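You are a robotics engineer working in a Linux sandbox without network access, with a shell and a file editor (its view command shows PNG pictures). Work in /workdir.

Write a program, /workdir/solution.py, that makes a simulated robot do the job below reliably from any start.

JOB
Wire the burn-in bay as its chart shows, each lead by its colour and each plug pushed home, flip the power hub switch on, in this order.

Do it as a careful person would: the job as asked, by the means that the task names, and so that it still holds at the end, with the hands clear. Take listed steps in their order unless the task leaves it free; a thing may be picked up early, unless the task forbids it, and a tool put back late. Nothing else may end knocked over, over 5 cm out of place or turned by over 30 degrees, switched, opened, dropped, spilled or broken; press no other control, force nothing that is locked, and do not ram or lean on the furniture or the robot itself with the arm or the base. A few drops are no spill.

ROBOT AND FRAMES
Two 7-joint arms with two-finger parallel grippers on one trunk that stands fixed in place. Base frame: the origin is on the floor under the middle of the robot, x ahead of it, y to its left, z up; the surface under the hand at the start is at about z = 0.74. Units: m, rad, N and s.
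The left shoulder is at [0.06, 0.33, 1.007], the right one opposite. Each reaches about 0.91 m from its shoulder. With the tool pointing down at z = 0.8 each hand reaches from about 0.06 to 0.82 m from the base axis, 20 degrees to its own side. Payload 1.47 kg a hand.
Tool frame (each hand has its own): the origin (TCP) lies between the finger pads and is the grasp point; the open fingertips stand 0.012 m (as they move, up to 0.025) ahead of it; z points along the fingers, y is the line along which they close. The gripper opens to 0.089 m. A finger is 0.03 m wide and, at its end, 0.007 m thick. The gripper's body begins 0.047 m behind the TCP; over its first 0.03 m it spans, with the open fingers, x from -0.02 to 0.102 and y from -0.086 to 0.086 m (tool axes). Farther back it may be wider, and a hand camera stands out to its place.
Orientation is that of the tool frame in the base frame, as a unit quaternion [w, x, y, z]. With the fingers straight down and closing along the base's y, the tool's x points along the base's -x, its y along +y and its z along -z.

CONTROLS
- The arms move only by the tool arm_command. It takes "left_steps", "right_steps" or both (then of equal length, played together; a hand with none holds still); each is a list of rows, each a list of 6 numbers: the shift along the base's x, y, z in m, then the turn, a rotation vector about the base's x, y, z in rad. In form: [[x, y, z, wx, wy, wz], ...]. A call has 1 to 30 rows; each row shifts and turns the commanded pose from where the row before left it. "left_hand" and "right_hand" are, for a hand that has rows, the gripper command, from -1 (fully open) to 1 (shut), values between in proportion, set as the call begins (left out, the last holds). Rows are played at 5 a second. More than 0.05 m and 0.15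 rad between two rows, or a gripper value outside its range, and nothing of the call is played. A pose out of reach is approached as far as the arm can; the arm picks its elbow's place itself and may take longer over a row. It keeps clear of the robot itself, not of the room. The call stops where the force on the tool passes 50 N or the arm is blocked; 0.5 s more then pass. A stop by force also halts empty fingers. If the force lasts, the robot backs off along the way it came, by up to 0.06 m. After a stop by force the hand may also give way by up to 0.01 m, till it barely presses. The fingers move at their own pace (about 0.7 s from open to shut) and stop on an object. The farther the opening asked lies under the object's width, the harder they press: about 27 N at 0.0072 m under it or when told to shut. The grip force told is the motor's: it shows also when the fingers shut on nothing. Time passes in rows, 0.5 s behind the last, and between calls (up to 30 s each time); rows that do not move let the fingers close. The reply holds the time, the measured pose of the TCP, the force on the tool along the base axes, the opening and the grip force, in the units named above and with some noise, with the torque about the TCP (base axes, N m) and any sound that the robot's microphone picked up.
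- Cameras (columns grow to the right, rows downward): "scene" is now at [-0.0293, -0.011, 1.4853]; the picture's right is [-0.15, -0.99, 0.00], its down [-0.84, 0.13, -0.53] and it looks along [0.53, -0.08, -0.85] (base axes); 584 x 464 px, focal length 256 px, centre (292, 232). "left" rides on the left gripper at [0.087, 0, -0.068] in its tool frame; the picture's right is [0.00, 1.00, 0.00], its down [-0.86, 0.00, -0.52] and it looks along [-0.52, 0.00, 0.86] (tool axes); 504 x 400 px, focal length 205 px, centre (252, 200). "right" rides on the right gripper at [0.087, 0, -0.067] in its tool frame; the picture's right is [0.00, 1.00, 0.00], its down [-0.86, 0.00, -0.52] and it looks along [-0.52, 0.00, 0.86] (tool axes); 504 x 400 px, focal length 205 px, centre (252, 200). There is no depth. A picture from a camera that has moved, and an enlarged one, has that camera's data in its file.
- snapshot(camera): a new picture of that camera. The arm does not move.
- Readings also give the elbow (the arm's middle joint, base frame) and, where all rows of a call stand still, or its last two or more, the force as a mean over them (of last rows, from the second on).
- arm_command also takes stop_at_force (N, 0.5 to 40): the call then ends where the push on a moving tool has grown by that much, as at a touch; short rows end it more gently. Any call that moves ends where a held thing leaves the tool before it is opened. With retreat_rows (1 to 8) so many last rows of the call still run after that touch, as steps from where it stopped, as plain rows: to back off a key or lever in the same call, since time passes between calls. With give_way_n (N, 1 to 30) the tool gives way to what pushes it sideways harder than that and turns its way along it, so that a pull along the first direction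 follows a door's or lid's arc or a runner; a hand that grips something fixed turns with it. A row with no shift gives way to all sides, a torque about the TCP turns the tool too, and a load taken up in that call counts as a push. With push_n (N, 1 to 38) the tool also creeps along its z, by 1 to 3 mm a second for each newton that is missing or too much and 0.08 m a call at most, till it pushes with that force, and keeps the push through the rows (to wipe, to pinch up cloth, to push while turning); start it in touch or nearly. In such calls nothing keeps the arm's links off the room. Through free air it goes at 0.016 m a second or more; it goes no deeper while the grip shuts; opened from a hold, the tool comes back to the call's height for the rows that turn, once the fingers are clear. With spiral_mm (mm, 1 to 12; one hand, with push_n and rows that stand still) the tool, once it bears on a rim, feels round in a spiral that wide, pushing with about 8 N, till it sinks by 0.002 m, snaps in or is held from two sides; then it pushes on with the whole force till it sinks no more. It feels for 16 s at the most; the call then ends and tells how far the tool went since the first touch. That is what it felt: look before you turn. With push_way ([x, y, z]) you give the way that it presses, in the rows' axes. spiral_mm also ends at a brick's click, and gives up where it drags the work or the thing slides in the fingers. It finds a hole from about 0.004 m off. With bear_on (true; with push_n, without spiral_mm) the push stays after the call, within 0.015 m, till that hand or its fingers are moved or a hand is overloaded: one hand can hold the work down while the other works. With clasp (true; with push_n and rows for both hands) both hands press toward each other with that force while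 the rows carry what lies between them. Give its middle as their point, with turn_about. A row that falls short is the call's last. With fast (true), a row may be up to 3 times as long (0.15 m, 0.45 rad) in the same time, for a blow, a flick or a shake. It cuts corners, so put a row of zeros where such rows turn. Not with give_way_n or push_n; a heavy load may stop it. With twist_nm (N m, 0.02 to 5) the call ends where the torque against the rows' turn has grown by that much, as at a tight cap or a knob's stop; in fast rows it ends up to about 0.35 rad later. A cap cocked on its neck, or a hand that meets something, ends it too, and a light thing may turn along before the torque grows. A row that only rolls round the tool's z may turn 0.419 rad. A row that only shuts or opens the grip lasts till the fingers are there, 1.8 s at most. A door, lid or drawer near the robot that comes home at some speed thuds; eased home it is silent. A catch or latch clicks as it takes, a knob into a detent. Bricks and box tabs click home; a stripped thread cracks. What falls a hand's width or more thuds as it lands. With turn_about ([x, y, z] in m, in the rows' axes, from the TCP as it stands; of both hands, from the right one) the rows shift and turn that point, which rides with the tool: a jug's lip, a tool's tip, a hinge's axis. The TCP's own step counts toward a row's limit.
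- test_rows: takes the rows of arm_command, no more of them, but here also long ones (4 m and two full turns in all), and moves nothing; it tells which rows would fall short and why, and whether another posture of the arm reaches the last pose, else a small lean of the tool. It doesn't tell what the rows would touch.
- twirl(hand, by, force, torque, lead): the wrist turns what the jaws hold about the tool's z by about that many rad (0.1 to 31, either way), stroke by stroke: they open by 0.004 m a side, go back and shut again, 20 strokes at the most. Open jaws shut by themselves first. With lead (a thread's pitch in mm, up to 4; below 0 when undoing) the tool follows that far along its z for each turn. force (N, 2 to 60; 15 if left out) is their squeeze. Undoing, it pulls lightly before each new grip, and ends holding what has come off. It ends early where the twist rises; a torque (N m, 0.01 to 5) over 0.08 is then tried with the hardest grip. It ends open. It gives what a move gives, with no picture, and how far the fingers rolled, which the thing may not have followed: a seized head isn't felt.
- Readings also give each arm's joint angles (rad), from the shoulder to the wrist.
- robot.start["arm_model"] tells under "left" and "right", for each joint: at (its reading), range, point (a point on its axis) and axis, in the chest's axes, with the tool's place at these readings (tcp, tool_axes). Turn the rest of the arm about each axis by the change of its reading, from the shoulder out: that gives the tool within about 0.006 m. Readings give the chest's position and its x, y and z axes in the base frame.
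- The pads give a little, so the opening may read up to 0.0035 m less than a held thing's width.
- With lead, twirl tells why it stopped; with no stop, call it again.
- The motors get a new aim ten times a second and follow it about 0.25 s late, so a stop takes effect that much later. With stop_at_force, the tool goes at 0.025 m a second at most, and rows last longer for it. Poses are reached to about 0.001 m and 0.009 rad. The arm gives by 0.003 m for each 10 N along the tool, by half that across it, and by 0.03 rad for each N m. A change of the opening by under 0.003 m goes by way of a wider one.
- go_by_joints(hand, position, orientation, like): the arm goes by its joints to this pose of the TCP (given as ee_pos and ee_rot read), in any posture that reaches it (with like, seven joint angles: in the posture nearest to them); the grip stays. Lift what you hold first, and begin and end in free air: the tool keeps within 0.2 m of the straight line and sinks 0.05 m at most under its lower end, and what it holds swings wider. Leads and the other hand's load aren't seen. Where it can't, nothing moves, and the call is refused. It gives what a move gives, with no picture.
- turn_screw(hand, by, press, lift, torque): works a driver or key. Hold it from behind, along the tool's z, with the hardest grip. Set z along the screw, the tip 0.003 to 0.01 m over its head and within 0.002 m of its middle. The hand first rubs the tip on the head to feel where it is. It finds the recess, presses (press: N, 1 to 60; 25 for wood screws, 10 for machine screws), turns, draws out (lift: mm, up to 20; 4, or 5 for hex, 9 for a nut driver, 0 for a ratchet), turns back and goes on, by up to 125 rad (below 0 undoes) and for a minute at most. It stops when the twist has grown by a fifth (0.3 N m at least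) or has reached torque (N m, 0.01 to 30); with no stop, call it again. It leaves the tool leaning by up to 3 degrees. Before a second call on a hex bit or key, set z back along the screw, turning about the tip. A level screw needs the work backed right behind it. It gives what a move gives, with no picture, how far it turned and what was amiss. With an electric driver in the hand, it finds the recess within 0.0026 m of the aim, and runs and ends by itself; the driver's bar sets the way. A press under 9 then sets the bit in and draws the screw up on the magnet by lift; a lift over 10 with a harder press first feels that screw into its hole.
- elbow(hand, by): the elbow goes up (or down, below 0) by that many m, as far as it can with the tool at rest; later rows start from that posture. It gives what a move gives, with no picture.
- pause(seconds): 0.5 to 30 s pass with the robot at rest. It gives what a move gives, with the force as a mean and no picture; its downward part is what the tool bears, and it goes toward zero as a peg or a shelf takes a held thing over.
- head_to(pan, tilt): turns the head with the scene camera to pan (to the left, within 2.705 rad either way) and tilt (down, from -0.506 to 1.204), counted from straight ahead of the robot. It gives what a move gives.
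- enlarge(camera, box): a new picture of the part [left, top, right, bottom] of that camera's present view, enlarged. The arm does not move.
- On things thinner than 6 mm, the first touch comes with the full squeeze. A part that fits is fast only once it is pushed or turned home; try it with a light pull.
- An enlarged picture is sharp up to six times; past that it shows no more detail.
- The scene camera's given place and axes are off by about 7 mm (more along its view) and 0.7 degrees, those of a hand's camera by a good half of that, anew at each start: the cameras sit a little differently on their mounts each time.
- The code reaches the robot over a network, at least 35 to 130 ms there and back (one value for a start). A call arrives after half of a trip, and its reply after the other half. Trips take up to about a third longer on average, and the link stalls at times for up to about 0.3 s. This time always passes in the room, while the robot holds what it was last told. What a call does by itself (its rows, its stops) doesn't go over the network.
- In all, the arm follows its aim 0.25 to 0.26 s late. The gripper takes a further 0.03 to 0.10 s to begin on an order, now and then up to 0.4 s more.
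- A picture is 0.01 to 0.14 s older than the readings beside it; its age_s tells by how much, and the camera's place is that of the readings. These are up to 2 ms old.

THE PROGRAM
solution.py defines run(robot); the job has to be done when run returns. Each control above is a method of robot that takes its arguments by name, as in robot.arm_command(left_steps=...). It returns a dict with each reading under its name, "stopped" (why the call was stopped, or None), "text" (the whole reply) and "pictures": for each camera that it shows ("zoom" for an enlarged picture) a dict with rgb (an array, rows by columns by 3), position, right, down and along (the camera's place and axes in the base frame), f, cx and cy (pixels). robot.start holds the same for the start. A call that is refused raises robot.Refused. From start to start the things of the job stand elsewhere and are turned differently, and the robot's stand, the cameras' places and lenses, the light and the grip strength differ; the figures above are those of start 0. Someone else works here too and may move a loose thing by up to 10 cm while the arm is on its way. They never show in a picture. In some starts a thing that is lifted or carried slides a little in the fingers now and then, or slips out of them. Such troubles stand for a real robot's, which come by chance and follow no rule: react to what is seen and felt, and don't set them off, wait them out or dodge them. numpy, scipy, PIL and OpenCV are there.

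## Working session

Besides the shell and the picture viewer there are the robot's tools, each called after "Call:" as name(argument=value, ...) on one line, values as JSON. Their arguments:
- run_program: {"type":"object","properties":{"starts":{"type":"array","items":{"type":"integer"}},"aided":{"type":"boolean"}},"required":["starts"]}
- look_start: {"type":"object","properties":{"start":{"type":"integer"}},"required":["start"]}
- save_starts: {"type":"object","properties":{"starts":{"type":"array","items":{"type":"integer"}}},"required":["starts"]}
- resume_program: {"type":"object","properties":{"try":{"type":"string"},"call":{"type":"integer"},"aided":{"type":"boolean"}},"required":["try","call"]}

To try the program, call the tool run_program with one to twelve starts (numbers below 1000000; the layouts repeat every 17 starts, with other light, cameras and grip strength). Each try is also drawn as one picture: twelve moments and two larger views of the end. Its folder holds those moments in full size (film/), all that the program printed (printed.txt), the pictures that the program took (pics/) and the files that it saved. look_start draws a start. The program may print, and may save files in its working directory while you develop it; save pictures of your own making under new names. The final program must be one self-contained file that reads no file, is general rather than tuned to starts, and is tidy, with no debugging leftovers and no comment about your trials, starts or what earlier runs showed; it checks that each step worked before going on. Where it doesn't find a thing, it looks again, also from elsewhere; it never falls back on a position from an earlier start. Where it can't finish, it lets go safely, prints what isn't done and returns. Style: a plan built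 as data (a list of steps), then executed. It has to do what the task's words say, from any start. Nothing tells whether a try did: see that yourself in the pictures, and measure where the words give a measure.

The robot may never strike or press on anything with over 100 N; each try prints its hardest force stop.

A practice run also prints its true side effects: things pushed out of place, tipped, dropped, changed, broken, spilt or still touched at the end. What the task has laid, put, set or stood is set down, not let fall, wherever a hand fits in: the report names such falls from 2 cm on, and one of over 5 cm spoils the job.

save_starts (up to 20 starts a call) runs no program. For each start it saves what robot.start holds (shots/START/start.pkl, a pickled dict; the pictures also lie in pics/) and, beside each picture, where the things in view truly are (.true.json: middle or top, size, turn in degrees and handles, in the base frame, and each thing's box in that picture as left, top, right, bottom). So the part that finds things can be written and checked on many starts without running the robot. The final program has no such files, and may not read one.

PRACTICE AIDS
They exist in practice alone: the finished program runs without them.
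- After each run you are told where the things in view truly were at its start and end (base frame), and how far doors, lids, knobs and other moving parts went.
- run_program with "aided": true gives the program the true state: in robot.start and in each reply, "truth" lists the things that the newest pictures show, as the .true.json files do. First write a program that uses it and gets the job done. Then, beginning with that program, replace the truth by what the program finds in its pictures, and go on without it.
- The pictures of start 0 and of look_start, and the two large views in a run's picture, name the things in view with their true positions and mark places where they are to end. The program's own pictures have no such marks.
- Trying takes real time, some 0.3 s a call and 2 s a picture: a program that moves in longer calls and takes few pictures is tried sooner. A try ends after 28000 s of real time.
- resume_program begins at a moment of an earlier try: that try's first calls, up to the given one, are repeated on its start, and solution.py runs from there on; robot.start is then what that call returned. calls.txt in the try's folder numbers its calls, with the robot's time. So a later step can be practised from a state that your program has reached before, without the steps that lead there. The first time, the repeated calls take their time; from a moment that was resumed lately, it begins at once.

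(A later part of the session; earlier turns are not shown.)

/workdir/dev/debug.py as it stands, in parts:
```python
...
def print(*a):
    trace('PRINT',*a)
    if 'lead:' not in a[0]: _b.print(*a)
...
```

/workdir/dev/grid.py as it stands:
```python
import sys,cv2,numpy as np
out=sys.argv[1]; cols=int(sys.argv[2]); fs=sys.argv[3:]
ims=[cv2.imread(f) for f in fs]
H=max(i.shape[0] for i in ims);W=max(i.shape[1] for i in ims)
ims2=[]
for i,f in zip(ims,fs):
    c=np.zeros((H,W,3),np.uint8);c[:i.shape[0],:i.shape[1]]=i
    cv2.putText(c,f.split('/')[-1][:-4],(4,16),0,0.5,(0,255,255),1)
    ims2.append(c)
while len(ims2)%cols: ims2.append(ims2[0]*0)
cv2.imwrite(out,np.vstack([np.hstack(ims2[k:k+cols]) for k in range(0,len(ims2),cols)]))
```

```bash
cd /workdir && P=runs/040_start414/pics && python dev/grid.py dev/g.png 4 $P/363_zoom.png $P/366_zoom.png $P/383_zoom.png $P/386_zoom.png $P/390_zoom.png $P/408_zoom.png $P/411_zoom.png $P/438_zoom.png $P/445_zoom.png $P/446_zoom.png $P/447_zoom.png $P/448_zoom.png && python -c "
import cv2
i=cv2.imread('dev/g.png');print(i.shape);s=1500/i.shape[1];cv2.imwrite('dev/g.png',cv2.resize(i,None,fx=s,fy=s,interpolation=cv2.INTER_AREA))"
```

```text
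(1392, 2336, 3)
```

View /workdir/dev/g.png

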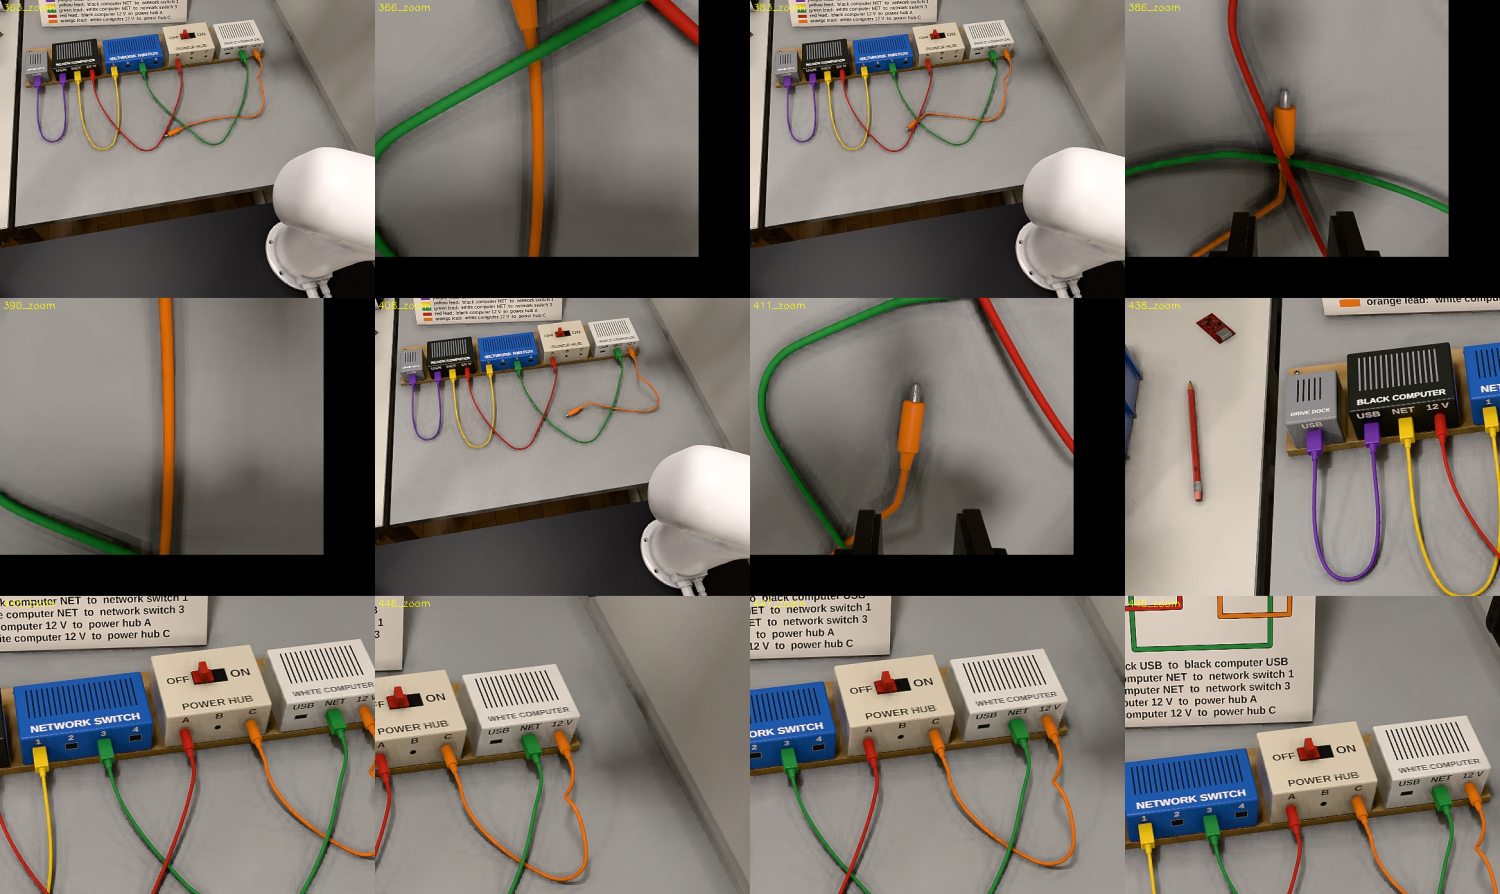

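```bash
cd /workdir && A=$(ls runs/040_start415/pics/*zoom.png | tail -5 | head -2); B=$(ls runs/040_start432/pics/*zoom.png | tail -5 | head -2); C=$(ls runs/040_start415/pics/*zoom.png | tail -1); D=$(ls runs/040_start432/pics/*zoom.png | tail -1); python dev/grid.py dev/g.png 3 $A $C $B $D; md5sum solution.py runs/040_start433/solution.py; cat runs/039_start4*/printed.txt runs/040_start4*/printed.txt | sed 's/^[a-z]* lead: //' | sort | uniq -c; grep -l "lead:" runs/039_start4*/printed.txt runs/040_start4*/printed.txt | wc -l
```

```text
a36d49818120f61fc7a074ff271a5c87  solution.py
a36d49818120f61fc7a074ff271a5c87  runs/040_start433/solution.py
     22 The bay is wired and the power hub is on.
      1 the fingers came down on something
      1 the fingers do not hold the cable alone
      4 the fingers do not hold the plug alone, or it lies on its side
     24 the hand cannot get at the plug
      1 the plug was held back or lost on the way
13
```

View /workdir/dev/g.png

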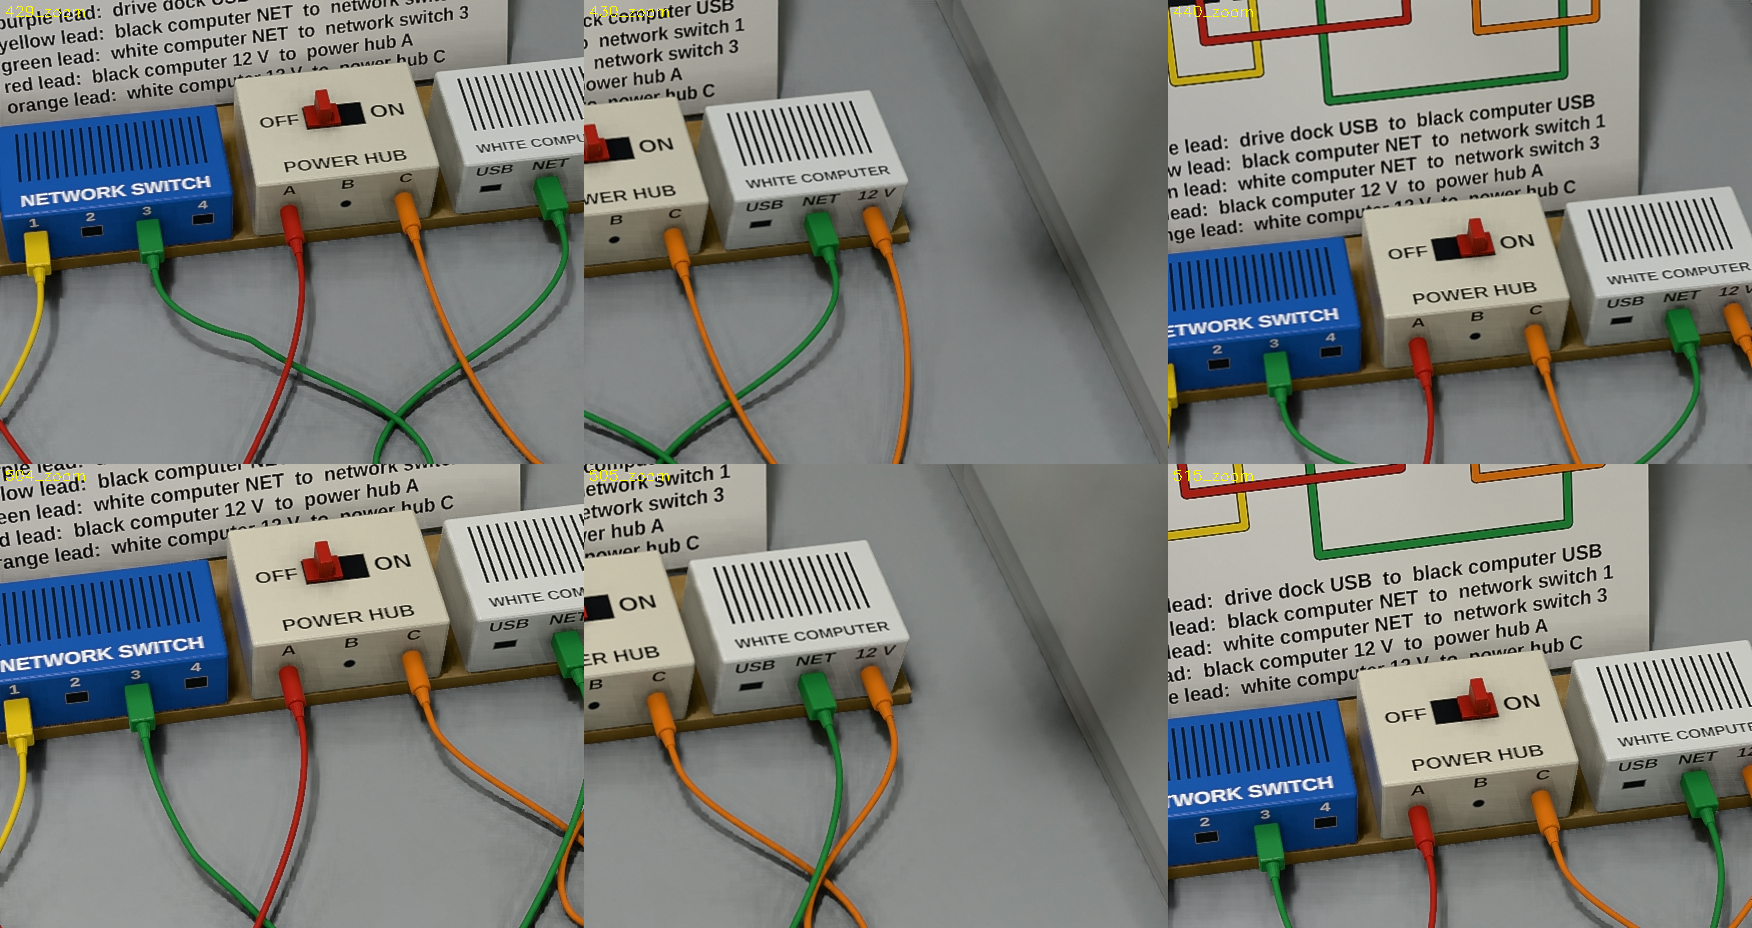

